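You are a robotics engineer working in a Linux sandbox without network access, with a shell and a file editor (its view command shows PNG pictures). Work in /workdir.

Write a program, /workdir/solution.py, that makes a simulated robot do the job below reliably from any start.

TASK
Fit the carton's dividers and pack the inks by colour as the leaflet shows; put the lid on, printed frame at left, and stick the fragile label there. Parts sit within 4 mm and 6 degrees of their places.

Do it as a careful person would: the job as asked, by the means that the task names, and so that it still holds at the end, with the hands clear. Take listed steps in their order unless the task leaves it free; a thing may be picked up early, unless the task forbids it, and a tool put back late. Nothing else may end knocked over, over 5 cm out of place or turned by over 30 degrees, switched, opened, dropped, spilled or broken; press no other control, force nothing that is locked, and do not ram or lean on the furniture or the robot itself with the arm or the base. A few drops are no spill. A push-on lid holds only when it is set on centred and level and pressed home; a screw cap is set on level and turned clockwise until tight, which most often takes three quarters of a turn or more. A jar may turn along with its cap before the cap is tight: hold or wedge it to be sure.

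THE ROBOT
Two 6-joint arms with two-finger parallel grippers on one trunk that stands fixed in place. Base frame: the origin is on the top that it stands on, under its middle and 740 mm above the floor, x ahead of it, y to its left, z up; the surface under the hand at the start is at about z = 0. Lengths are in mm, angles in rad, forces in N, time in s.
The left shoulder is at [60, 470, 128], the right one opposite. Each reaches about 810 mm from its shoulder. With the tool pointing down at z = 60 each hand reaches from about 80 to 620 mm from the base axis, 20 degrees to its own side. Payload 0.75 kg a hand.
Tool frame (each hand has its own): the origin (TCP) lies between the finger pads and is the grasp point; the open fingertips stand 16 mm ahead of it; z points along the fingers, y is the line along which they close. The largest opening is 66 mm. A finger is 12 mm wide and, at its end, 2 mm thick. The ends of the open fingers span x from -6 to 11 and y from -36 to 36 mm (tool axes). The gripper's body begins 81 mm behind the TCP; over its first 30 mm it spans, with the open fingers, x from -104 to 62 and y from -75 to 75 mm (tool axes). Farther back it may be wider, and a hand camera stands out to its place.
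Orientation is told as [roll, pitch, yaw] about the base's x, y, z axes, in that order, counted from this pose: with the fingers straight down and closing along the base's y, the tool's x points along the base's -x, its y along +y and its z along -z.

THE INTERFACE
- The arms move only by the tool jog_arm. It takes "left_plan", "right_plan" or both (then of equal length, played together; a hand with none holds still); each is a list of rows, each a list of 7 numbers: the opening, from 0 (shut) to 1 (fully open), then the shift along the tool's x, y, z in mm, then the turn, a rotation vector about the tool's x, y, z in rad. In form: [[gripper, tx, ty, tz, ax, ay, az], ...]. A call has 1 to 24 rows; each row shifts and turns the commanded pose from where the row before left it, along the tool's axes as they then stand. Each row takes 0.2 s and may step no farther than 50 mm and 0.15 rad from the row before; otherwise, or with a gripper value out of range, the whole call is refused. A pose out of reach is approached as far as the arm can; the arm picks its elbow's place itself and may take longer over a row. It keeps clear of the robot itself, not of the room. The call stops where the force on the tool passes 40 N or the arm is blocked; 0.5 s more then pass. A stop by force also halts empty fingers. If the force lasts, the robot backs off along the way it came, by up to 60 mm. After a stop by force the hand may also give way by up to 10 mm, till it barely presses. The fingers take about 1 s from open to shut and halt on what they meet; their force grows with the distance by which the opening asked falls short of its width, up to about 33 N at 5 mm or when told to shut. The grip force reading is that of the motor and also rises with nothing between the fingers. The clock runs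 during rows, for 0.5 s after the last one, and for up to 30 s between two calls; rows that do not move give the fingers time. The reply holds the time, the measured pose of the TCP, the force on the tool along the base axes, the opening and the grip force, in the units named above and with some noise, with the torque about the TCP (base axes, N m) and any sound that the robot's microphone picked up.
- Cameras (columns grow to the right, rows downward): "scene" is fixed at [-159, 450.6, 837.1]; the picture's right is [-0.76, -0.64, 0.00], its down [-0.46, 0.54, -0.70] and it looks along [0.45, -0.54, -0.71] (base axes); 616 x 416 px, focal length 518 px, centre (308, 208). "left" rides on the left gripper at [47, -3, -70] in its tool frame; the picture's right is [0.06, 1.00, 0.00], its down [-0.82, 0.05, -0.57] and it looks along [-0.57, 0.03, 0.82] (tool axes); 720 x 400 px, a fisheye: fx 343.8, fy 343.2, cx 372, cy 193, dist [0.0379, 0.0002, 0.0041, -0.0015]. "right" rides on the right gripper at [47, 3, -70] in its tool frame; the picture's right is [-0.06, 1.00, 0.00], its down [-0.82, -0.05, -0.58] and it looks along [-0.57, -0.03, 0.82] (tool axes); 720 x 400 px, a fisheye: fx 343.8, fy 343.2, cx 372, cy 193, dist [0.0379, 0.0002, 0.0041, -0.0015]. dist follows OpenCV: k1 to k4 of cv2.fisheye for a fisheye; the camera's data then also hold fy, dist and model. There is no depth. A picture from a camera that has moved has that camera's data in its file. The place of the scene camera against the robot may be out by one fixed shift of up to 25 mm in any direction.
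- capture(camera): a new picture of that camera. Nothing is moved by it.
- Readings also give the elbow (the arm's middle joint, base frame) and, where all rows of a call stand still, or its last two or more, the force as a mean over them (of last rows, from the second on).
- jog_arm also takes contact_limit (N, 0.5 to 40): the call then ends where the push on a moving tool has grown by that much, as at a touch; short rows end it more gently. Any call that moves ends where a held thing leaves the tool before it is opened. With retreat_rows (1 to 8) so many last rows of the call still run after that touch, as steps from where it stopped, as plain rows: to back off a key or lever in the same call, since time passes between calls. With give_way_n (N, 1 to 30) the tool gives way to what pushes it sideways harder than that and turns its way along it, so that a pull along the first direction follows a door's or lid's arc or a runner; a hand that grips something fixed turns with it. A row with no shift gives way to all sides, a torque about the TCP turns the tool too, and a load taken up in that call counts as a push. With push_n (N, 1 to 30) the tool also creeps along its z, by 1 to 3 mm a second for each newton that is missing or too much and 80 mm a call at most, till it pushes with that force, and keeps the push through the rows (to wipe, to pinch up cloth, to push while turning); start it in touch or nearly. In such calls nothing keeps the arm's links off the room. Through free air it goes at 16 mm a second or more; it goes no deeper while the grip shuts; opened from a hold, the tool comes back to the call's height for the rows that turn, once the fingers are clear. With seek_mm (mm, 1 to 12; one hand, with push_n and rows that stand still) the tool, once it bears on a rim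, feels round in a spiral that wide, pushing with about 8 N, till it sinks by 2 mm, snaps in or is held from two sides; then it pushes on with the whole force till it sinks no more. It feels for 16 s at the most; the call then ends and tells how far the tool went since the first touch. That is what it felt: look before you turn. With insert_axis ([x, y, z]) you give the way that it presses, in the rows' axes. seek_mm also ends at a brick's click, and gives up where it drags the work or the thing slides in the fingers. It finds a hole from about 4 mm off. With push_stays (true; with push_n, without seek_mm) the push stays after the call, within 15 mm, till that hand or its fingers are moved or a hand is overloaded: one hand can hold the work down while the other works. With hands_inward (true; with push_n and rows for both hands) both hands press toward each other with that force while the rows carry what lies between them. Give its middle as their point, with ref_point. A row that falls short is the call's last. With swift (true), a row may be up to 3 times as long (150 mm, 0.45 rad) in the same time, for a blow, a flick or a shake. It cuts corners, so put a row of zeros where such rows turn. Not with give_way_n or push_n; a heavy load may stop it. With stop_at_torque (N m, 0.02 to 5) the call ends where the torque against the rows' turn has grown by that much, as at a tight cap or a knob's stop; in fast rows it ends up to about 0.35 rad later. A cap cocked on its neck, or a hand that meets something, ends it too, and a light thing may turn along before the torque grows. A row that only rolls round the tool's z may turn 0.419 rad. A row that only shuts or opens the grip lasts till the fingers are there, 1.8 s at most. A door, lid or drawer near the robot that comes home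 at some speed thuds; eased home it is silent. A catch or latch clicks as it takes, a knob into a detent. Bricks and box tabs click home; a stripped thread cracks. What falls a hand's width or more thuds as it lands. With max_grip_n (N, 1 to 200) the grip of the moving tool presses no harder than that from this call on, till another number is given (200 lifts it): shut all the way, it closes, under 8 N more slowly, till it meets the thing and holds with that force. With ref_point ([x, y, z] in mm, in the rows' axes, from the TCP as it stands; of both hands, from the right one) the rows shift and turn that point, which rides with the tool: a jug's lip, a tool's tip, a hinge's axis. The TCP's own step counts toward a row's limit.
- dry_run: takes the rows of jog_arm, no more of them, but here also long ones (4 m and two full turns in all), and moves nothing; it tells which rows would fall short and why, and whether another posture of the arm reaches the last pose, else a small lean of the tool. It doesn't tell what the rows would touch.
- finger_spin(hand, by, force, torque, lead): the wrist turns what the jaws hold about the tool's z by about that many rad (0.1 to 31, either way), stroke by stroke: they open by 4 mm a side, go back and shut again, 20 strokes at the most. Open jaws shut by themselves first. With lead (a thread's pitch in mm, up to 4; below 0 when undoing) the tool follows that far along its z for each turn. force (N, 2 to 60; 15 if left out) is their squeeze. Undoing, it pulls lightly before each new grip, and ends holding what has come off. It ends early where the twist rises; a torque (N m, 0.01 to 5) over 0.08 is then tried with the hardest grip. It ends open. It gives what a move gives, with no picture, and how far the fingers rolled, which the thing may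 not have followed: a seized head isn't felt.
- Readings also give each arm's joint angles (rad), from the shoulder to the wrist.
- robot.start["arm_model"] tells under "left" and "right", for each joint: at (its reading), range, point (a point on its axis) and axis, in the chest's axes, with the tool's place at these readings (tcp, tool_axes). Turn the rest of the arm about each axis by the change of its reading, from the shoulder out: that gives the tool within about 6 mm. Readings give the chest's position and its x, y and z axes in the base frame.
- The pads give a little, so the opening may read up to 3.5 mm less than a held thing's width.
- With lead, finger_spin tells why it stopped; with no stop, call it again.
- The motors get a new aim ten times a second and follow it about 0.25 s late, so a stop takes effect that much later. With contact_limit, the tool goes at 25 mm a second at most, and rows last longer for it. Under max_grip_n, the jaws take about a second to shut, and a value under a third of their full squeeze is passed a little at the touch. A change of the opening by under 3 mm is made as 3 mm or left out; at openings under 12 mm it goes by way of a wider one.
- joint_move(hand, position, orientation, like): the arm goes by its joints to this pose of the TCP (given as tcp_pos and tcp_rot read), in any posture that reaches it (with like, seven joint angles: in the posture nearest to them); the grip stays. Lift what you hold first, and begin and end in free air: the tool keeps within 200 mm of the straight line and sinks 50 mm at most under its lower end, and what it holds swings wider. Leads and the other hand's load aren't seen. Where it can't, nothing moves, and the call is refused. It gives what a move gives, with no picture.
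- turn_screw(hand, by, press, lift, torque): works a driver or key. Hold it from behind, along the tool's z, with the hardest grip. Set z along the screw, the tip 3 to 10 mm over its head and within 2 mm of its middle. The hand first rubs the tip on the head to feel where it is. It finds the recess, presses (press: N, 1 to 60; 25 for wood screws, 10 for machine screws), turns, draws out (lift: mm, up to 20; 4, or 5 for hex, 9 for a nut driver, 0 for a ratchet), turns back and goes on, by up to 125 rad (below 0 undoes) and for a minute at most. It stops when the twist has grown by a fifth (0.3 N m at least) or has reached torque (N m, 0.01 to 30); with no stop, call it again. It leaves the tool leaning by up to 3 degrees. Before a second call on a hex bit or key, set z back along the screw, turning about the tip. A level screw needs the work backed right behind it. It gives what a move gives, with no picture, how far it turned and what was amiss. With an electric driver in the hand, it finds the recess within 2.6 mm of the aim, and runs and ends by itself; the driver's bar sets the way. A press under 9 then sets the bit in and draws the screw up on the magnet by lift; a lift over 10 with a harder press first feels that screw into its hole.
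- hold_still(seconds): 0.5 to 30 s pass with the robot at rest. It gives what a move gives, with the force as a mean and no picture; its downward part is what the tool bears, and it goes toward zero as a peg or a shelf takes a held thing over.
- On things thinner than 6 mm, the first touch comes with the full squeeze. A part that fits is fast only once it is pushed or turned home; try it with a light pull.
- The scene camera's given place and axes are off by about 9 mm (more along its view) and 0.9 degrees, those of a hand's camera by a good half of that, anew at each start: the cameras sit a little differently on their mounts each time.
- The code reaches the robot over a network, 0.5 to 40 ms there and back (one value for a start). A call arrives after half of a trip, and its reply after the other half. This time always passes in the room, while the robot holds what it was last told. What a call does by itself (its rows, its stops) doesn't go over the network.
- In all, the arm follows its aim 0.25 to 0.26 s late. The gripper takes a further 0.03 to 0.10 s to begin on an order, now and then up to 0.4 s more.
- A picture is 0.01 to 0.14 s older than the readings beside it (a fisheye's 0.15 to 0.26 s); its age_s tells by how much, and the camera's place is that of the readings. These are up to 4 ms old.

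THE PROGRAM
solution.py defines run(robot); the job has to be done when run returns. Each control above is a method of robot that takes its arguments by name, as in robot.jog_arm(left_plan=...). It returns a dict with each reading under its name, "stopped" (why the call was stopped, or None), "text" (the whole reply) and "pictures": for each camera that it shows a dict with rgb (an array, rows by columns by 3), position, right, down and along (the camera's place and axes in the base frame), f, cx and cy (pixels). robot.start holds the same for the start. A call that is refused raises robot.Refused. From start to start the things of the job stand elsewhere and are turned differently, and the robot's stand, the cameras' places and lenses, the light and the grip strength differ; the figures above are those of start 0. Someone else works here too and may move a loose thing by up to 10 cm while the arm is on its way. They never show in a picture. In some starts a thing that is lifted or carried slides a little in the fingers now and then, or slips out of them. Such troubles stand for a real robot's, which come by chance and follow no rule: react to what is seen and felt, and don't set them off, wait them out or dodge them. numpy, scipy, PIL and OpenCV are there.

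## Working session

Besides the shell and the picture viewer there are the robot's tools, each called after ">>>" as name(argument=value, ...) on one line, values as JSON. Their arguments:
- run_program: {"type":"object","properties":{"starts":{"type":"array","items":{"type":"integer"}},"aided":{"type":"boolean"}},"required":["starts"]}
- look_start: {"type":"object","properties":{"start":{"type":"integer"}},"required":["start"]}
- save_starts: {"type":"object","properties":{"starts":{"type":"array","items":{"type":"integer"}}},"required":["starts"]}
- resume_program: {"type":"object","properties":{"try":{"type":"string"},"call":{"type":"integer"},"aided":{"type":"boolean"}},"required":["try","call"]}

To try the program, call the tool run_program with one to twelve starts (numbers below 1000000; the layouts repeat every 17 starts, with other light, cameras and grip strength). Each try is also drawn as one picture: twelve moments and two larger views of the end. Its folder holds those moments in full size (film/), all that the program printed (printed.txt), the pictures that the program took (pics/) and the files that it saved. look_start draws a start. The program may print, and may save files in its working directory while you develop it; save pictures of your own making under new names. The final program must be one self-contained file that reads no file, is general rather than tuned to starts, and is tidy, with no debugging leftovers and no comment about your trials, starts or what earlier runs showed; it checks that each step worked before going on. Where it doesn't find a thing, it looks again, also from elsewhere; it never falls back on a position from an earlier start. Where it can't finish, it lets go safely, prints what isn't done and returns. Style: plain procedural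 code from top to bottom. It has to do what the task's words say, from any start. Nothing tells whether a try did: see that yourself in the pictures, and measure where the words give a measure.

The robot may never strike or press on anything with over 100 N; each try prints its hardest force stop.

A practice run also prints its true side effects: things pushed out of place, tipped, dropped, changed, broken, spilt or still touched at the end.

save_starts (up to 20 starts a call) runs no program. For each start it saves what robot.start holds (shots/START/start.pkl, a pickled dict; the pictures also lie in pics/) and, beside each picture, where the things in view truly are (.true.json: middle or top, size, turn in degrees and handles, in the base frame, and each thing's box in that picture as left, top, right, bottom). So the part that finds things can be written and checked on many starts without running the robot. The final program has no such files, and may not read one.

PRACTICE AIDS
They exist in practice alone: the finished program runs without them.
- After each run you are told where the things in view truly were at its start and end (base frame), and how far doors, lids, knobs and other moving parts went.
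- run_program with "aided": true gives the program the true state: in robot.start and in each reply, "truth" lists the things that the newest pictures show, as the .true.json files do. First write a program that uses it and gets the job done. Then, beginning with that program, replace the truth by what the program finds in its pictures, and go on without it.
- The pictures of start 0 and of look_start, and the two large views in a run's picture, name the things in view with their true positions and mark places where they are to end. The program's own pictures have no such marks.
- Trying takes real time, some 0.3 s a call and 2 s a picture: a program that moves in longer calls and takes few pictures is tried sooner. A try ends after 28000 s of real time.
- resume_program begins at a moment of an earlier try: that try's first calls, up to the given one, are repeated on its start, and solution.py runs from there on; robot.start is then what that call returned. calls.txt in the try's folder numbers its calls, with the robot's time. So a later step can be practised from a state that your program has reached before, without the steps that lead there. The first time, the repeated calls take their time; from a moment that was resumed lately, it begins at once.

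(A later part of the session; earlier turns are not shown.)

```bash
cd /workdir; ls; ls dev runs; wc -l dev/*.py
```

```text
dev
pics
runs
shots
solution.py
start0
view
dev:
__pycache__
base.py
fits.pkl
fk0.py
mont.py
overview.py
t1.py
t2.py
t3.py
t4.py
vis.py

runs:
002_start1
003_start0
004_start0
005_start0
006_start0
006_start6
006_start7
007_start6
008_start0
008_start6
   51 dev/base.py
   19 dev/fk0.py
   14 dev/mont.py
   21 dev/overview.py
   17 dev/t1.py
   60 dev/t2.py
   39 dev/t3.py
   14 dev/t4.py
   84 dev/vis.py
  319 total
```

```bash
cd /workdir; cat dev/base.py; cat dev/vis.py
```

```text
import numpy as np, cv2
from scipy.spatial.transform import Rotation as Rot
R0=np.diag([-1.,1.,-1.])
def rpy(r,p,y): return Rot.from_euler('xyz',[r,p,y]).as_matrix()@R0
class Arm:
    def __init__(s,robot,hand):
        s.robot=robot; s.hand=hand; s.last=robot.start
        s.p,s.R=s.meas(); s.g=min(1,robot.start[hand+'_opening']/66)
    def meas(s):
        return np.array(s.last[s.hand+'_tcp_pos']), rpy(*s.last[s.hand+'_tcp_rot'])
    def go(s,p,R=None,g=None,step=40,**kw):
        p=np.array(p,float); R=s.R if R is None else R; g=s.g if g is None else g
        rv=Rot.from_matrix(s.R.T@R).as_rotvec()
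        n=int(max(1,np.ceil(np.linalg.norm(p-s.p)/step),np.ceil(np.linalg.norm(rv)/0.14)))
        rows=[];Rc=s.R
        for i in range(n):
            rows.append([float(g),*map(float,Rc.T@(p-s.p)/n),*map(float,rv/n)])
            Rc=Rc@Rot.from_rotvec(rv/n).as_matrix()
        for k in range(0,n,24):
            s.last=s.robot.jog_arm(**{s.hand+'_plan':rows[k:k+24]},**kw)
        s.p,s.R,s.g=p,R,g
        return s.last

def rx(a): return Rot.from_rotvec([a,0,0]).as_matrix()
def ry(a): return Rot.from_rotvec([0,a,0]).as_matrix()
def rz(a): return Rot.from_rotvec([0,0,a]).as_matrix()
SIDE={'left':-1,'right':1}
LO=np.array([-3.054,-1.815,0.035,-3.054,-1.832,-3.054]);HI=np.array([3.054,1.221,3.106,3.054,2.199,3.054])
def shoulder(h): return np.array([60.,-470.*SIDE[h],128.])
def joints(r,h):
    s=SIDE[h]; return np.array(r[h+'_joint angles'])[[0,1,3,4,5,6]]*[s,1,1,s,1,s]
def fk(h,q):
    A=rz(q[0])@ry(q[1]); p=shoulder(h)+A@[59.55,0,300]; A=A@ry(q[2]); p=p+A[:,2]*300
    R=A@rz(q[3])@ry(q[4])@rz(q[5]); return p+R[:,2]*199.8,R
def ik(h,p,R):
    w=np.array(p)-R[:,2]*199.8-shoulder(h); q0=np.arctan2(w[1],w[0]); r=np.hypot(w[0],w[1]); d=np.linalg.norm(w)
    a=np.hypot(59.55,300); off=np.arctan2(59.55,300); c=(d*d-a*a-9e4)/(600*a)
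    if abs(c)>1: return None
    e=np.arccos(c); q1=np.arctan2(r,w[2])-np.arctan2(300*np.sin(e),a+300*np.cos(e))-off; q2=e+off
    M=(rz(q0)@ry(q1+q2)).T@R
    q=np.array([q0,q1,q2,np.arctan2(M[1,2],M[0,2]),np.arccos(np.clip(M[2,2],-1,1)),np.arctan2(M[2,1],-M[2,0])])
    return q if np.all((q>LO)&(q<HI)) else None
CAMT={'left':np.array([47.25,-2.75,-69.8]),'right':np.array([47.25,2.75,-69.8])}
def _c(s):
    M=np.array([[-0.06*s,0.9982,0],[-0.817,-0.049*s,-0.5746],[-0.5736,-0.0345*s,0.8184]]).T
    return Rot.from_matrix(M).as_matrix()
CAMR={h:_c(SIDE[h]) for h in SIDE}
def view_pose(h,target,dist,az,tilt):
    """tool pose whose camera looks at target from dist; az heading, tilt of the TOOL from vertical (outward +)"""
    R=rpy(0,-tilt,az); c=np.array(target)-dist*(R@CAMR[h])[:,2]
    return c-R@CAMT[h],R
import numpy as np, cv2
from scipy.spatial.transform import Rotation as Rot
from scipy.ndimage import map_coordinates
from base import *
def project(pic,X):
    r=np.hypot(X[...,0],X[...,1])+1e-9; t=np.arctan2(r,X[...,2]); k=pic['dist']; t2=t*t
    s=t*(1+t2*(k[0]+t2*(k[1]+t2*(k[2]+t2*k[3]))))/r
    return np.stack([pic['cx']+pic['f']*s*X[...,0],pic['cy']+pic['fy']*s*X[...,1]],-1)
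def rays(pic,uv):
    uv=np.asarray(uv,float); x=(uv[...,0]-pic['cx'])/pic['f']; y=(uv[...,1]-pic['cy'])/pic['fy']; d=np.hypot(x,y)+1e-9; t=d.copy(); k=pic['dist']
    for _ in range(8):
        t2=t*t; t=d/(1+t2*(k[0]+t2*(k[1]+t2*(k[2]+t2*k[3]))))
    return np.stack([np.sin(t)*x/d,np.sin(t)*y/d,np.cos(t)],-1)
def cam_of(pic): return np.array(pic['position']),Rot.from_matrix(np.array([pic['right'],pic['down'],pic['along']]).T).as_matrix()
def sample(img,uv):
    sh=uv.shape[:-1]; m=uv.reshape(-1,sh[-1],2).astype(np.float32)
    return cv2.remap(img,m,None,cv2.INTER_LINEAR,borderMode=cv2.BORDER_REPLICATE).reshape(sh+img.shape[2:])
def ortho(pic,c,C,z,x0,x1,y0,y1,res=1.):
    xs=np.arange(x1,x0,-res);ys=np.arange(y1,y0,-res)
    X=np.stack(np.broadcast_arrays(xs[:,None],ys[None,:],z),-1)
    return cv2.remap(pic['rgb'],project(pic,(X-c)@C).astype(np.float32),None,cv2.INTER_LINEAR)

TABLE=np.array([120.,155.,132.])
def balance(rgb):
    im=rgb.astype(np.float32); s=im[::4,::4].reshape(-1,3)
    m=(s[:,1]>1.04*s[:,0])&(s[:,1]>s[:,2])&(s[:,1]<1.7*s[:,0])&(s[:,1]>60)
    return im*(TABLE/np.median(s[m],0)).astype(np.float32) if m.sum()>300 else im
UP=np.array([0,0,1.])
CARD=np.array([1,0,-1.]);LUM=np.array([.5,.4,.3])
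INK={'red':np.array([1,-.5,-.5]),'green':np.array([-.8,1.1,-.3]),'blue':np.array([-.8,-.1,1.]),'yellow':np.array([.6,.6,-1.])}
def seg(a,b,out,w,step=4.,trim=2.):
    a=np.array(a,float);b=np.array(b,float);L=np.linalg.norm(b-a);t=(b-a)/L
    s=np.linspace(trim,L-trim,max(2,int(L/step)))
    return np.hstack([a+s[:,None]*t,np.tile(np.r_[t,out,w],(len(s),1))])
G=dict(cl=94.5,cw=46.5,ch=55.,wall=3.,rcap=12.,zcap=60.,lidh=50.)
def box_edges(eye,hx,hy,z0,z1,w,wtop=None,step=4.,bottom=True):
    E=[];c=np.array([[hx,hy,0],[-hx,hy,0],[-hx,-hy,0],[hx,-hy,0]]);N=np.array([[0,1,0],[-1,0,0],[0,-1,0],[1,0,0.]])
    seen=[(eye-c[i])@N[i]>0 for i in range(4)]
    for i in range(4):
        a,b=c[i],c[(i+1)%4]
        if not seen[i]: E.append(seg(a+UP*z1,b+UP*z1,N[i],w,step))
        else:
            if wtop is not None and (eye-a)@N[i]>0.15*np.linalg.norm(eye): E.append(seg(a+UP*z1,b+UP*z1,N[i],wtop,step))
            if bottom: E.append(seg(a+UP*z0,b+UP*z0,-UP,w,step))
        if seen[i]!=seen[i-1]: E.append(seg(a+UP*z0,a+UP*z1,N[i]+N[i-1],w,step))
    return np.vstack(E)
def carton_edges(eye):
    E=[box_edges(eye,G['cl'],G['cw'],0,G['ch'],CARD,LUM)]
    for s in(1,-1):
        y=s*(G['cw']-G['wall']);E.append(seg([-85,y,G['ch']],[85,y,G['ch']],[0,-s,0],LUM))
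    return np.vstack(E)
def cap_edges(eye,colour):
    w=INK[colour];r=G['rcap'];d=np.hypot(eye[0],eye[1]);a0=np.arctan2(eye[1],eye[0]);h=np.arccos(min(1,r/d));E=[]
    a=a0+np.linspace(h,2*np.pi-h,12)[1:-1];o=np.c_[np.cos(a),np.sin(a),0*a]
    E.append(np.c_[o*r+UP*78,np.cross(UP,o),o,np.tile(w,(len(a),1))])
    if d>0.3*(eye[2]-78):
        for s in(1,-1):
            o=np.array([np.cos(a0+s*h),np.sin(a0+s*h),0]);E.append(seg(o*r+UP*G['zcap'],o*r+UP*78,o,w,3.5))
    return np.vstack(E)
def divider_edges(eye,half):
    E=[seg([-half,s*1.5,46],[half,s*1.5,46],[0,s,0],LUM) for s in(1,-1)]
    E=np.vstack(E)
    if half>50: E=E[np.abs((E[:,0]+22)%44-22)>7]
    return E
def image_edges(pic,c,C,E,p,R):
    X=(E[:,:3]@R.T+p-c)@C;uv=project(pic,X)
    t=project(pic,X+E[:,3:6]@R.T@C*.1)-uv;n=np.c_[t[:,1],-t[:,0]];n/=np.linalg.norm(n,axis=1,keepdims=True)+1e-12
    o=project(pic,X+E[:,6:9]@R.T@C*.1)-uv
    return X,uv,n*np.where(np.sum(n*o,1)<0,-1,1)[:,None]
def measure(img,free,uv,n,w,span):
    s=np.arange(-span-1,span+1.01,.5);t=np.c_[n[:,1],-n[:,0]]
    pts=uv[:,None]+s[None,:,None]*n[:,None]
    prof=sum(np.einsum('nsc,nc->ns',sample(img,pts+k*t[:,None]),w) for k in(-1.5,0,1.5))/3
    g=(prof[:,:-2]-prof[:,2:]); s=s[1:-1]
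    g=g*(sample(free,pts[:,1:-1])>.99)
    peak=(g[:,1:-1]>=g[:,:-2])&(g[:,1:-1]>g[:,2:])
    sc=np.where(peak,np.sqrt(np.maximum(g[:,1:-1],0))*np.exp(-.5*(s[1:-1]/span)**2),0)
    k=sc.argmax(1)+1;i=np.arange(len(k));a,b,c=g[i,k-1],g[i,k],g[i,k+1]
    d=s[k]+.25*(a-c)/np.minimum(a-2*b+c,-1e-6)
    vis=sample(free,uv[:,None])[:,0]>.99
    return d,vis&(sc.max(1)>0)&(b>5),vis
def grad_world(pic,X,n,C):
    uv=project(pic,X)
    return np.stack([np.sum((project(pic,X+e*.05)-uv)*n,1)/.05 for e in np.eye(3)],1)@C.T
```

```bash
cd /workdir; cat dev/t2.py; cat dev/t3.py; cat dev/t4.py; cat dev/mont.py; cat solution.py; cat shots/0/pics/000_scene.true.json | head -c 3500
```

```text
import pickle,sys
from vis import *
np.set_printoptions(precision=2,suppress=True,linewidth=200)
def models(T,c):
    M=[]
    for t in T:
        R=rz(np.radians(t['yaw']));p=np.array(t['centre']);p[2]=t['foot_top_z'][0];eye=R.T@(c-p);n=t['name']
        if n=='shallow carton': E=carton_edges(eye)
        elif 'bottle' in n: E=cap_edges(eye,n.split()[0])
        elif 'divider' in n: E=divider_edges(eye,t['size'][0]/2)
        elif n=='fragile label': E=box_edges(np.array([0,0,999]),23,37,0,0.4,INK['red'])
        else: continue
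        M.append((n,E,p,R))
    return M
def fit(pic,free,T):
    img=balance(pic['rgb']);c,C=cam_of(pic);c0,C0=c.copy(),C.copy()
    M=models(T,c)
    E=np.vstack([np.c_[E[:,:3]@R.T+p,E[:,3:6]@R.T,E[:,6:9]@R.T,E[:,9:]] for n,E,p,R in M]);I=np.eye(3);O=np.zeros(3)
    X,uv,n=image_edges(pic,c,C,E,O,I)
    b=cv2.GaussianBlur(img,(0,0),2.5);best=(-1,)
    piv=c+C[:,2]*85
    rng=np.random.default_rng(0)
    for sd,sp,N in((.05,5,2500),(.02,3,600),(.008,2,400)):
        Q=Rot.from_rotvec(rng.normal(0,sd,(N,3))).as_matrix();dp=rng.normal(0,sp,(N,3))
        cs=piv+Q@(c-piv)+dp;Cs=Q@C
        U=project(pic,np.einsum('knj,kji->kni',E[None,::2,:3]-cs[:,None],Cs))
        g=np.einsum('knc,nc->kn',sample(b,U-2*n[::2])-sample(b,U+2*n[::2]),E[::2,9:])*(sample(free,U)>.99)
        sc=np.clip(g,-15,30).sum(1);k=sc.argmax()
        if sc[k]>best[0]: best=(sc[k],);c,C=cs[k],Cs[k]
    for span in(8,6,4,4,3,2,2,2):
        M=models(T,c)
        E=np.vstack([np.c_[E[:,:3]@R.T+p,E[:,3:6]@R.T,E[:,6:9]@R.T,E[:,9:]] for n,E,p,R in M])
        X,uv,n=image_edges(pic,c,C,E,O,I);d,ok,vis=measure(img,free,uv,n,E[:,9:],span)
        g=grad_world(pic,X,n,C);J=-np.c_[g,np.cross(E[:,:3]-c,g)];x=np.zeros(6)
        for it in range(5):
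            w=ok/(1+((d-J@x)/(span/4))**2)**2;H=J.T@(J*w[:,None]);x=np.linalg.solve(H+np.eye(6)*1e-3,J.T@(w*d))
        c=c+x[:3];C=Rot.from_rotvec(x[3:]).as_matrix()@C
    r=d-J@x
    return c,C,H,(ok&(abs(r)<1)).sum(),vis.sum(),uv,ok&(abs(r)<1),vis
def freemask(pics):
    m=np.percentile(np.stack([p['rgb'].max(2) for p in pics]),75,axis=0)<85
    f=(cv2.dilate(m.astype(np.uint8),np.ones((7,7)))==0).astype(np.float32);f[:3]=f[-3:]=0;f[:,:3]=f[:,-3:]=0
    return f
if __name__=='__main__':
  ims=[];out={}
  for s in (0,6):
    D=pickle.load(open(f'/workdir/runs/006_start{s}/data.pkl','rb'));T=D['truth']
    for h in('left','right'):
        V=[x for x in D['shots'] if x['kind']=='view' and x['hand']==h];free=freemask([x['pic'] for x in V]);L=[]
        for i,x in enumerate(V):
            pic=x['pic'];c,C,H,ng,nv,uv,good,vis=fit(pic,free,T);c0,C0=cam_of(pic);q=joints(x['r'],h)
            L.append(dict(q=q,c=c,C=C,H=H,c0=c0,C0=C0,ng=ng,nv=nv,cmd=x['cmd'],F=x['r'][h+'_wrist_force'],M=x['r'][h+'_moment']))
            if i<8: print(s,h,i,ng,nv,'q',q,'dc',c-c0,'rot',np.degrees(Rot.from_matrix(C@C0.T).as_rotvec()))
            if i<2:
                im=cv2.resize(pic['rgb'],None,fx=2,fy=2,interpolation=cv2.INTER_CUBIC)
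                for u,g in zip(uv[vis],good[vis]): cv2.circle(im,tuple((u*2+.5).round().astype(int).tolist()),1,(255,0,255) if g else (0,255,255),-1)
                ims.append(cv2.resize(im[::-1,::-1],None,fx=.6,fy=.6,interpolation=cv2.INTER_AREA))
        out[s,h]=L
  pickle.dump(out,open('fits.pkl','wb'))
  cv2.imwrite('/workdir/view/a.png',np.vstack([np.hstack(ims[k:k+2]) for k in range(0,6,2)])[...,::-1])
import pickle,sys
from vis import *
from scipy.optimize import least_squares
np.set_printoptions(precision=2,suppress=True,linewidth=200)
F=pickle.load(open('fits.pkl','rb'))
def rv(v): return Rot.from_rotvec(v).as_matrix()
def torques(h,q):
    A=rz(q[0])@ry(q[1]); s=shoulder(h); e=s+A@[59.55,0,300]; B=A@ry(q[2]); w=e+B[:,2]*300; Cc=B@rz(q[3]); D=Cc@ry(q[4]); R=D@rz(q[5]); 
    ms=[(0.8,s+(e-s)*.7,1),(0.4,e+(w-e)*.5,2),(0.4,e+(w-e)*.85,3),(1.0,w+R[:,2]*90-R[:,0]*10,5)]
    ax=[(s,UP),(s,A[:,1]),(e,A[:,1]),(w,B[:,2]),(w,Cc[:,1]),(w,R[:,2])]
    return np.array([sum(np.cross(p-ax[j][0],[0,0,-9.81*m])@ax[j][1] for m,p,k in ms if k>=j)/1000 for j in range(6)])
blocks=dict(mount=6,off=6,base=6,shift=3,rotw=3,sag=6,gain=6,play=6)
def model(h,x,P):
    g=lambda k:P.get(k,np.zeros(blocks[k]))
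    q=x['q']; p0,R0_=fk(h,q)
    qq=q+g('off')*.01+g('sag')*.01*x['tau']+g('gain')*.01*(q-[0,.3,1.3,0,1.6,0])+g('play')*.01*np.sign(x['cmd']-q)
    p,R=fk(h,qq)
    B=rv(g('base')[3:]*.01); p=shoulder(h)+B@(p-shoulder(h))+g('base')[:3]; R=B@R
    R=rv(g('rotw')*.01)@R; p=p+g('shift')
    ct=R0_.T@(x['c0']-p0); Ct=R0_.T@x['C0']
    return p+R@(ct+g('mount')[:3]),R@rv(g('mount')[3:]*.01)@Ct,p-p0
for use in(['mount','off'],['mount','rotw','shift'],['mount','off','shift'],['mount','off','base'],['mount','off','shift','sag'],['mount','off','shift','gain'],['mount','off','shift','play'],['mount','off','base','sag','gain','play']):
  print('==',use)
  for (s,h),L in F.items():
    L=[x for x in L if x['ng']>.82*x['nv'] and x['ng']>200]
    for x in L: x['tau']=torques(h,x['q']); x['W']=np.linalg.cholesky(np.linalg.inv(np.linalg.inv(x['H'])*1+np.diag([.3**2]*3+[.001**2]*3))).T
    def unpack(v):
        P={};i=0
        for k in use: P[k]=v[i:i+blocks[k]];i+=blocks[k]
        return P
    def errs(v):
        P=unpack(v);o=[]
        for x in L:
            c,C,_=model(h,x,P);o.append(np.r_[c-x['c'],Rot.from_matrix(C@x['C'].T).as_rotvec()])
        return np.array(o)
    def res(v): return np.r_[np.concatenate([x['W']@e for x,e in zip(L,errs(v))]),v/5]
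    r=least_squares(res,np.zeros(sum(blocks[k] for k in use)),loss='soft_l1',f_scale=2,max_nfev=25);e=errs(r.x)
    d=np.array([model(h,x,unpack(r.x))[2] for x in L])
    print(s,h,len(L),'cost %.0f'%r.cost,'mm',e[:,:3].std(0),'deg',np.degrees(e[:,3:].std(0)),'tcp',d.mean(0),d.std(0),*( [unpack(r.x)] if len(use)<5 and 'shift' in use else []))
import pickle,json
from vis import *
ims=[]
for s in range(17):
    d=pickle.load(open(f'/workdir/shots/{s}/start.pkl','rb'));p=d['pictures']['scene'];c,C=cam_of(p)
    res=2.6
    xs=np.arange(720,0,-res);ys=np.arange(500,-380,-res)
    X=(np.stack(np.broadcast_arrays(xs[:,None],ys[None,:],2),-1)-c)@C
    im=cv2.remap(p['rgb'],(X[...,:2]/X[...,2:]*p['f']+[p['cx'],p['cy']]).astype(np.float32),None,cv2.INTER_LINEAR)
    for x in range(100,720,100): im[int((720-x)/res),::3]=(255,255,0)
    for y in range(-300,500,100): im[::3 if y else 1,int((500-y)/res)]=(255,255,0)
    cv2.putText(im,str(s),(5,20),0,.7,(255,0,255),2);ims.append(im)
while len(ims)%5: ims.append(ims[0]*0)
cv2.imwrite('/workdir/view/a.png',np.vstack([np.hstack(ims[k:k+5]) for k in range(0,20,5)])[...,::-1])
import sys, cv2, numpy as np
# usage: mont.py out scale cols rot files...
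out,scale,cols,rot=sys.argv[1],float(sys.argv[2]),int(sys.argv[3]),int(sys.argv[4])
ims=[]
for f in sys.argv[5:]:
    im=cv2.imread(f)
    if rot and 'scene' not in f: im=im[::-1,::-1].copy()
    im=cv2.resize(im,None,fx=scale,fy=scale,interpolation=cv2.INTER_CUBIC if scale>1 else cv2.INTER_AREA)
    cv2.putText(im,f.split('/')[-1],(3,14),0,0.5,(255,0,255),1)
    ims.append(im)
H=max(i.shape[0] for i in ims);W=max(i.shape[1] for i in ims)
ims=[cv2.copyMakeBorder(i,0,H-i.shape[0],0,W-i.shape[1],0) for i in ims]
while len(ims)%cols: ims.append(np.zeros_like(ims[0]))
cv2.imwrite(out,np.vstack([np.hstack(ims[k:k+cols]) for k in range(0,len(ims),cols)]))
import sys,signal,pickle
sys.path.insert(0,'/workdir/dev')
def run(robot):
    signal.alarm(900)
    from base import Arm,rpy,np,fk,ik,joints,Rot,SIDE,rz,ry,rx
    np.set_printoptions(precision=3,suppress=True,linewidth=200)
    A={h:Arm(robot,h) for h in('left','right')}
    for h in A: A[h].go(A[h].p+[0,0,40]); A[h].go([300,-400*SIDE[h],280],rpy(0,0,0))
    log=[]
    for h,p in(('left',[270,0,140]),('right',[300,-300,150])):
        a=A[h]; R=rpy(0,0,.5*SIDE[h]); a.go(p,R)
        r=robot.joint_move(hand=h,position=p,orientation=[0,0,.5*SIDE[h]]); print(r['text'][-600:]); a.last=r; print(ik(h,p,R)-ik(h,*a.meas()))
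        q0=ik(h,p,R)
        for d in [0]+list(np.arange(1,9)*.005)+list(np.arange(7,-9,-1)*.005)+list(np.arange(-7,5)*.005)+[-.05,.05,-.05,.05,0,0,0]:
            q=q0+d*np.array([1,-1,1,1,1,1]); a.go(*fk(h,q)); log.append((h,q,ik(h,*a.meas()),a.last[h+'_wrist_force']))
        a.go([300,-400*SIDE[h],280],rpy(0,0,0))
    shots=[]
    A['right'].go([330,-170,170],rpy(0,-.75,np.pi/2))
    for p,R,g in(([300,90,200],rpy(0,0,0),1),([300,90,200],rpy(0,0,0),0),([300,90,200],rpy(0,0,-np.pi/2),0),([300,90,200],rpy(0,0,-np.pi/2),1),([300,90,200],rpy(0,0,.8),0.3)):
        A['left'].go(p,R,g); r=robot.hold_still(seconds=1); shots.append((r,robot.capture(camera='right')['pictures']['right']))
    pickle.dump((log,shots),open('data.pkl','wb'))
{"time_s": 0.0, "things": [{"name": "shallow carton", "centre": [272.0, -87.0, 31.0], "size": [189.0, 93.0, 55.0], "yaw": -169.0, "tilt": 0, "foot_top_z": [3.0, 58.0], "box": [264, 210, 367, 290]}, {"name": "long divider", "centre": [372.0, 235.0, 29.0], "size": [181.0, 3.0, 46.0], "yaw": -90.0, "tilt": 0, "foot_top_z": [6.0, 52.0], "box": [115, 285, 200, 363]}, {"name": "short divider", "centre": [334.0, 235.0, 29.0], "size": [85.0, 3.0, 46.0], "yaw": -90.0, "tilt": 0, "foot_top_z": [6.0, 52.0], "box": [151, 311, 194, 356]}, {"name": "short divider", "centre": [296.0, 235.0, 29.0], "size": [85.0, 3.0, 46.0], "yaw": -90.0, "tilt": 0, "foot_top_z": [6.0, 52.0], "box": [165, 323, 207, 369]}, {"name": "short divider", "centre": [258.0, 235.0, 29.0], "size": [85.0, 3.0, 46.0], "yaw": -90.0, "tilt": 0, "foot_top_z": [6.0, 52.0], "box": [180, 336, 222, 383]}, {"name": "red ink bottle", "centre": [299.0, -437.0, 39.0], "size": [38.0, 38.0, 78.0], "yaw": 81.0, "tilt": 0, "foot_top_z": [0.0, 78.0], "box": [389, 144, 406, 176]}, {"name": "yellow ink bottle",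 "centre": [173.0, -299.0, 39.0], "size": [38.0, 38.0, 78.0], "yaw": -73.0, "tilt": 0, "foot_top_z": [0.0, 78.0], "box": [400, 197, 420, 231]}, {"name": "green ink bottle", "centre": [92.0, -43.0, 39.0], "size": [38.0, 38.0, 78.0], "yaw": 1.0, "tilt": 0, "foot_top_z": [0.0, 78.0], "box": [362, 290, 385, 327]}, {"name": "blue ink bottle", "centre": [489.0, -151.0, 39.0], "size": [38.0, 38.0, 78.0], "yaw": -26.0, "tilt": 0, "foot_top_z": [0.0, 78.0], "box": [253, 168, 270, 201]}, {"name": "green ink bottle", "centre": [281.0, -265.0, 39.0], "size": [38.0, 38.0, 78.0], "yaw": 112.0, "tilt": 0, "foot_top_z": [0.0, 78.0], "box": [353, 183, 371, 216]}, {"name": "blue ink bottle", "centre": [388.0, -255.0, 39.0], "size": [38.0, 38.0, 78.0], "yaw": 129.0, "tilt": 0, "foot_top_z": [0.0, 78.0], "box": [315, 165, 331, 198]}, {"name": "red ink bottle", "centre": [225.0, -364.0, 39.0], "size": [38.0, 38.0, 78.0], "yaw": -95.0, "tilt": 0, "foot_top_z": [0.0, 78.0], "box": [397, 172, 416, 205]}, {"name": "yellow ink bottle", "centre": [494.0, -350.0, 39.0], "size": [38.0, 38.0, 78.0], "yaw": -168.0, "tilt": 0, "foot_top_z": [0.0, 78.0], "box": [307, 128, 322, 159]}, {"name": "carton lid", "centre": [585.0, 292.0, 38.0], "size": [198.0, 102.0, 75.0], "yaw": -162.0, "tilt": 0, "foot_top_z": [0.0, 75.0], "box": [6, 240, 129, 325]}, {"name": "fragile label", "centre": [442.0, -12.0, 75.0], "size": [46.0, 74.0, 0.0], "yaw": -86.0, "tilt": 0, "foot_top_z": [75.0, 76.0], "box": [210, 201, 251, 228]}, {"name": "corner post", "centre": [515.0, 472.0, 50.0], "size": [24.0, 24.0, 100.0], "yaw": -90.0, "tilt": 0, "foot_top_z": [0.0, 100.0]}]}
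```

View /workdir/start0/pics/000_scene.png

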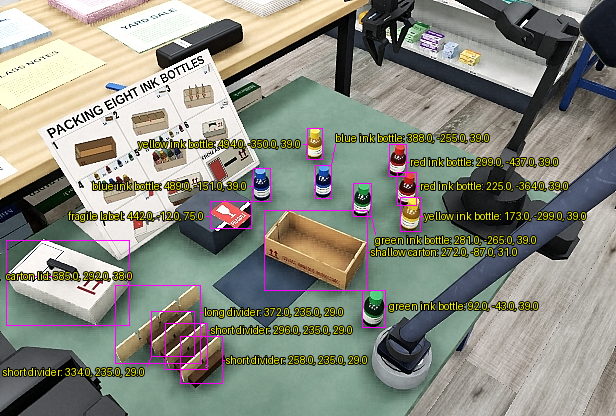

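```bash
cd /workdir/dev; cat > t5.py <<'EOF'
import pickle
from vis import *
np.set_printoptions(precision=1,suppress=True,linewidth=200)
for s in (0,6):
    log,shots=pickle.load(open(f'/workdir/runs/008_start{s}/data.pkl','rb'))
    for h in('left','right'):
        L=[x for x in log if x[0]==h]; q0=L[0][1]
        print(s,h,q0)
        for i,(hh,q,m,F) in enumerate(L):
            if s==0 and h=='left' or i in(0,8,24,36,37,38,39,40,41,42,43): print('  %5.0f'%((q-q0)[0]*1000),(m-q)*1000,F)
    if s==0:
        cv2.imwrite('/workdir/view/a.png',np.vstack([np.hstack([shots[i][1]['rgb'][::-1,::-1] for i in r]) for r in((0,1),(2,3))])[...,::-1])
EOF
python3 t5.py
```

```text
0 left [-1.2  0.6  1.   0.   1.6 -0.7]
      0 [-1.3 14.6  8.7  5.3 -4.  -7.4] [0.2, -2.3, 0.7]
      5 [-5.9 19.9 10.   0.6 -4.3 -4.8] [-0.4, -0.4, 0.3]
     10 [-7.2 25.3  6.2 -0.4 -2.9 -8.2] [2.0, -5.7, 0.1]
     15 [-6.9 29.6  5.4  1.4 -5.1 -7.9] [2.1, -5.6, 0.5]
     20 [-6.8 34.8  2.1  1.8 -0.8 -9.6] [1.8, -6.4, -0.3]
     25 [-4.5 32.   8.7 -3.  -6.1 -8.3] [3.7, -7.4, 0.4]
     30 [ -5.6  28.1  13.5  -1.2 -11.   -9.5] [1.4, -6.6, 0.2]
     35 [-4.7 32.3  9.1 -0.2 -2.8 -1.2] [1.7, -3.9, 0.0]
     40 [-5.5 30.9  7.7 -4.6 -7.3 -2. ] [2.9, -6.0, 0.1]
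     35 [-0.1 24.4 15.8  0.1 -1.6  3.5] [-0.4, 1.9, -3.1]
     30 [ 3.4 20.5 11.9  1.5 -1.2  8.7] [1.8, -0.8, 0.7]
     25 [ 2.3 13.5 15.3  5.7  1.2  6.4] [-1.4, 3.9, -1.4]
     20 [ 3.6  9.5 18.3  5.5  0.5  0.6] [-1.9, 4.6, -1.6]
     15 [ 6.3  9.1 16.2 -0.9  4.7  3.5] [-1.8, 6.2, -1.1]
     10 [ 6.3  9.7 12.6 -1.6  0.   4.3] [-0.1, 3.1, -0.3]
      5 [ 2.8 11.1 11.9  3.2  4.4  1.8] [-2.1, 5.7, -1.0]
      0 [ 5.9 11.5 11.1  1.4  7.1  7.1] [-2.3, 6.2, -0.9]
     -5 [ 6.5 11.1 12.2 -1.5  6.9  7.8] [-2.4, 5.3, -1.7]
    -10 [ 6.5 10.9  9.7 -1.3  0.9  9.9] [0.5, 0.5, -0.1]
    -15 [ 3.8  9.2 15.   3.6  2.2  7.2] [-1.9, 6.4, -1.5]
    -20 [ 6.1  9.5 13.2  2.3  3.8  9.7] [-2.5, 5.4, -1.2]
    -25 [ 6.6  7.1 20.8  0.3 -0.8  3.6] [-1.9, 5.6, -1.6]
    -30 [ 4.  13.7  8.3  5.1  8.6  2.9] [-1.6, 6.9, -0.6]
    -35 [ 3.9 10.6 13.3  4.7  7.1  4.1] [-1.1, 4.7, 0.2]
    -40 [ 5.3 13.1 10.   2.4 10.8  7.7] [-2.8, 6.3, -1.2]
    -35 [-0.2 17.6  5.5 -2.   5.   2.2] [-0.3, 0.9, -0.7]
    -30 [-5.5 23.2  0.4  1.   0.9 -3.3] [1.8, -2.2, -0.6]
    -25 [-5.6 29.  -2.8 -0.4  7.8 -5.7] [0.5, -1.5, 0.2]
    -20 [-4.3 32.4  7.1 -5.8 -1.7 -4.1] [2.5, -7.5, 0.7]
    -15 [-4.3 37.9 -0.1 -1.3  2.6 -4.6] [2.5, -6.5, -0.8]
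    -10 [-5.4 32.3 10.4  1.  -6.7 -5.8] [2.8, -6.1, 0.2]
     -5 [-3.6 30.9 13.3 -1.2 -8.5 -6.1] [1.6, -4.9, -0.4]
      0 [-2.2 28.9 13.4 -3.6 -9.8 -4.8] [1.5, -6.9, 0.2]
      5 [-5.  28.9 14.4 -1.7 -8.  -5.7] [1.0, -3.9, 0.3]
     10 [-3.3 32.6  8.8 -4.3 -5.8 -5. ] [3.6, -6.2, -0.3]
     15 [-4.9 31.6  8.9 -1.6 -6.8 -7.8] [3.0, -6.4, 0.5]
     20 [-5.8 35.7  4.1 -0.2 -7.6 -9.7] [2.7, -6.7, -0.2]
    -50 [ 1.1  4.2 29.2  2.3 -7.5  7.9] [-2.7, 6.3, -1.8]
     50 [-4.  36.6 -2.  -2.4 -2.5 -9. ] [2.9, -6.1, 1.0]
    -50 [ 2.6 14.4  7.   0.7 11.2  8.6] [-1.4, 6.2, -1.5]
     50 [-1.5 33.1  6.1 -2.9 -9.9 -8.8] [2.5, -6.5, 0.2]
      0 [ 2.8  6.7 20.2  3.   4.1  6.9] [-2.8, 5.7, -1.7]
      0 [ 2.7  8.5 18.   3.   4.5  5.8] [-3.0, 6.3, -0.8]
      0 [ 2.8  9.1 17.   3.   4.9  5.9] [-1.7, 5.6, -0.2]
0 right [ 0.6 -0.2  2.   0.   1.3  0.1]
      0 [-2.1  2.2  2.6 -1.9 -3.6  3.4] [0.7, -0.3, 0.9]
     40 [-5.3 15.   3.4 -0.7 -4.7 -4.2] [2.3, 1.4, 0.7]
    -40 [ 2.1  3.6 16.5  6.4  6.1 -2.4] [-2.5, -1.0, -1.5]
     20 [-4.1 18.3  1.8 -0.4 -5.3 -5.4] [3.2, 2.7, 0.5]
    -50 [ 6.8  2.8 19.3  0.9  5.   7.7] [-2.6, -1.0, -1.0]
     50 [ 0.2 20.9 -7.2 -5.9 -0.   0.7] [3.1, 1.6, 0.0]
    -50 [ 2.6  3.7 16.7  3.3  8.3  4.6] [-2.5, -1.8, -1.3]
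     50 [-3.7 17.4  2.4 -1.9 -4.5 -7.4] [3.4, 2.6, 0.6]
      0 [ 5.3 -0.4 22.6  2.   1.8  6.7] [-2.5, -1.7, -1.8]
      0 [ 3.6  2.3 19.5  2.   2.2  5. ] [-2.5, -1.6, -2.0]
      0 [ 3.6  2.3 19.1  1.9  1.6  5. ] [-1.3, -1.8, -1.0]
6 left [-1.2  0.6  1.   0.   1.6 -0.7]
      0 [ 4.7 10.3  7.1  0.7 -1.8 -1.3] [-0.5, 1.5, 1.0]
     40 [-3.5 32.3  4.8 -4.1 -3.  -1.8] [3.8, -6.7, 0.8]
    -40 [ 3.4 11.6 13.9  4.1  2.9  1. ] [-0.4, 3.2, -0.3]
     20 [-5.1 36.4 -2.1 -2.9  1.7 -3.7] [2.5, -7.3, 1.1]
    -50 [-0.4 13.  12.3  1.5  6.1  1.8] [-1.4, 5.7, -1.1]
     50 [-2.2 31.4  7.5  0.9 -9.6 -6.6] [3.8, -6.7, -0.2]
    -50 [ 1.8  9.9 17.1  5.6  4.4  7.9] [-2.8, 6.8, -0.9]
     50 [-0.6 36.1  0.7 -6.4 -5.6 -3.6] [2.8, -6.6, 0.0]
      0 [ 2.1 10.3 16.6  1.3  2.9  5.3] [-2.2, 5.7, -1.0]
      0 [ 2.1 11.4 15.1  0.5  2.8  3.3] [-2.5, 5.7, -0.8]
      0 [ 2.4 11.1 14.5  0.5  3.6  3.6] [-2.2, 5.3, -2.3]
6 right [ 0.6 -0.2  2.   0.   1.3  0.1]
      0 [-4.5  4.   2.9  0.6 -1.9  0.3] [0.1, -1.1, 2.1]
     40 [-3.6 15.9  0.2 -7.1 -3.5 -1.9] [2.2, 1.5, 0.8]
    -40 [ 3.3  6.9 14.1  5.1  4.6  6.3] [-2.5, -1.5, -1.6]
     20 [-4.1 17.9  1.6 -5.1 -1.  -3.1] [2.4, 0.6, 0.4]
    -50 [ 2.   5.1 16.9  7.4  4.4  0.8] [-2.6, -1.2, -0.3]
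     50 [-3.7 15.4  3.1 -4.3 -7.  -1.9] [3.2, 1.5, -0.4]
    -50 [ 1.4  2.6 20.3  6.3  3.5  0.6] [-2.9, -0.6, -1.4]
     50 [-5.8 18.5 -1.1 -4.8 -5.7 -8.8] [3.6, 1.8, -0.1]
      0 [ 2.7  2.2 19.9  1.   2.   5.4] [-3.6, -1.9, -0.2]
      0 [ 2.4  5.9 15.7  1.   2.4  5.1] [-2.7, -1.5, -0.6]
      0 [ 2.2  6.1 15.1  0.8  1.8  4.9] [-2.7, -1.4, -0.7]
```

View /workdir/view/a.png

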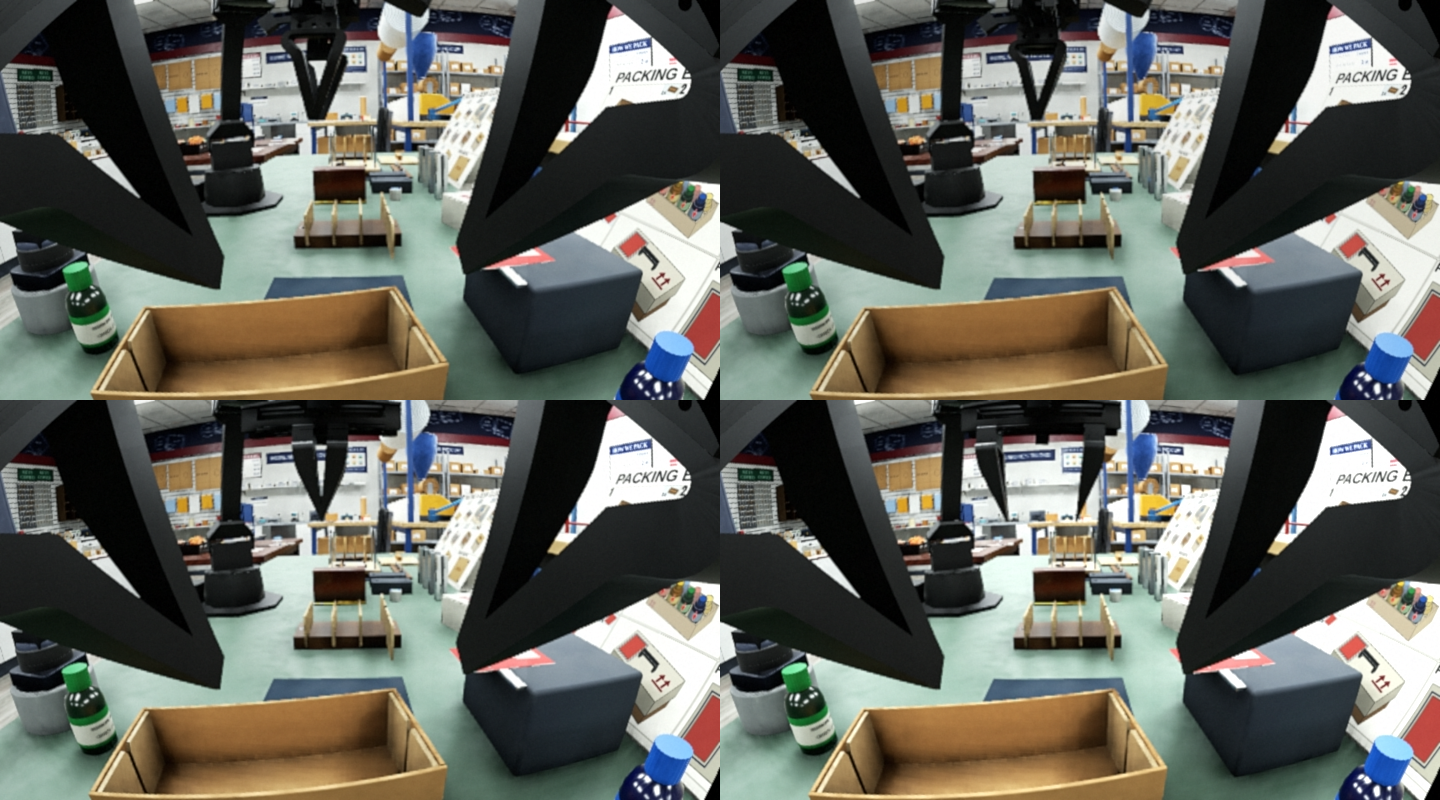

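```bash
cd /workdir/dev; cat > t6.py <<'EOF'
import pickle
from vis import *
D=pickle.load(open('/workdir/runs/006_start0/data.pkl','rb'))
V=[x for x in D['shots'] if x['kind']=='fingers' and x['hand']=='left']
print([x['r']['left_opening'] for x in V])
g=lambda im:(255*(im/255.)**.55).astype(np.uint8)
ims=[g(V[i]['pic']['rgb']) for i in(0,2,3,5)]
for im in ims:
    for x in range(0,720,50): im[::4,x]=(255,0,0)
    for y in range(0,400,50): im[y,::4]=(255,0,0)
cv2.imwrite('/workdir/view/a.png',np.vstack([np.hstack(ims[:2]),np.hstack(ims[2:])])[...,::-1])
EOF
python3 t6.py; python3 t3.py 2>&1 | sed -n '11,20p' | cut -c1-420
```

```text
[65.9, 50.0, 32.9, 17.0, 4.1, 0.0, 65.9]
== ['mount', 'off', 'shift']
0 left 27 cost 90 mm [1.42 0.46 0.81] deg [0.13 0.23 0.18] tcp [-3.04 -4.85  3.72] [0.9 0.3 1.3] {'mount': array([-3.32,  2.22,  3.83,  1.05, -0.91, -0.1 ]), 'off': array([ 1.14, -0.58,  0.25, -3.45, -2.75,  0.59]), 'shift': array([-4.18, -0.01,  1.72])}
0 right 28 cost 81 mm [0.9  0.47 0.46] deg [0.12 0.19 0.13] tcp [ 4.19 -0.75  0.  ] [1.24 0.83 1.65] {'mount': array([-4.91, -2.67,  1.76, -0.34, -0.03, -0.92]), 'off': array([ 1.3 ,  0.96, -0.57, -4.69,  1.57, -1.53]), 'shift': array([1.3 , 2.44, 1.57])}
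6 left 28 cost 122 mm [0.95 1.12 1.04] deg [0.21 0.27 0.14] tcp [1.58 6.98 2.5 ] [1.28 2.01 1.44] {'mount': array([ 0.74, 10.93, 11.21, -0.57,  0.8 ,  2.2 ]), 'off': array([ 1.19, -0.91, -0.12, -4.33,  4.07,  6.74]), 'shift': array([ 8.61,  1.93, -2.63])}
6 right 28 cost 94 mm [0.75 0.73 0.74] deg [0.16 0.22 0.12] tcp [ 3.69 -5.32  0.13] [1.16 0.79 0.94] {'mount': array([-8.26, -2.42, -4.95,  0.16,  0.26, -0.4 ]), 'off': array([-0.27,  0.9 , -0.58, -0.07,  4.29, -1.65]), 'shift': array([5.83, 1.25, 1.59])}
== ['mount', 'off', 'base']
0 left 27 cost 83 mm [1.46 0.42 0.75] deg [0.12 0.24 0.19] tcp [-2.99 -4.78  3.55] [0.87 0.33 1.26]
0 right 28 cost 75 mm [0.91 0.48 0.44] deg [0.12 0.18 0.13] tcp [ 4.16 -0.69 -0.12] [1.26 0.77 1.64]
6 left 28 cost 96 mm [0.89 1.13 0.78] deg [0.22 0.25 0.15] tcp [1.76 6.89 3.19] [1.37 1.84 1.4 ]
6 right 28 cost 84 mm [0.76 0.74 0.71] deg [0.16 0.2  0.11] tcp [ 3.53 -5.33 -0.13] [1.16 0.88 0.97]
```

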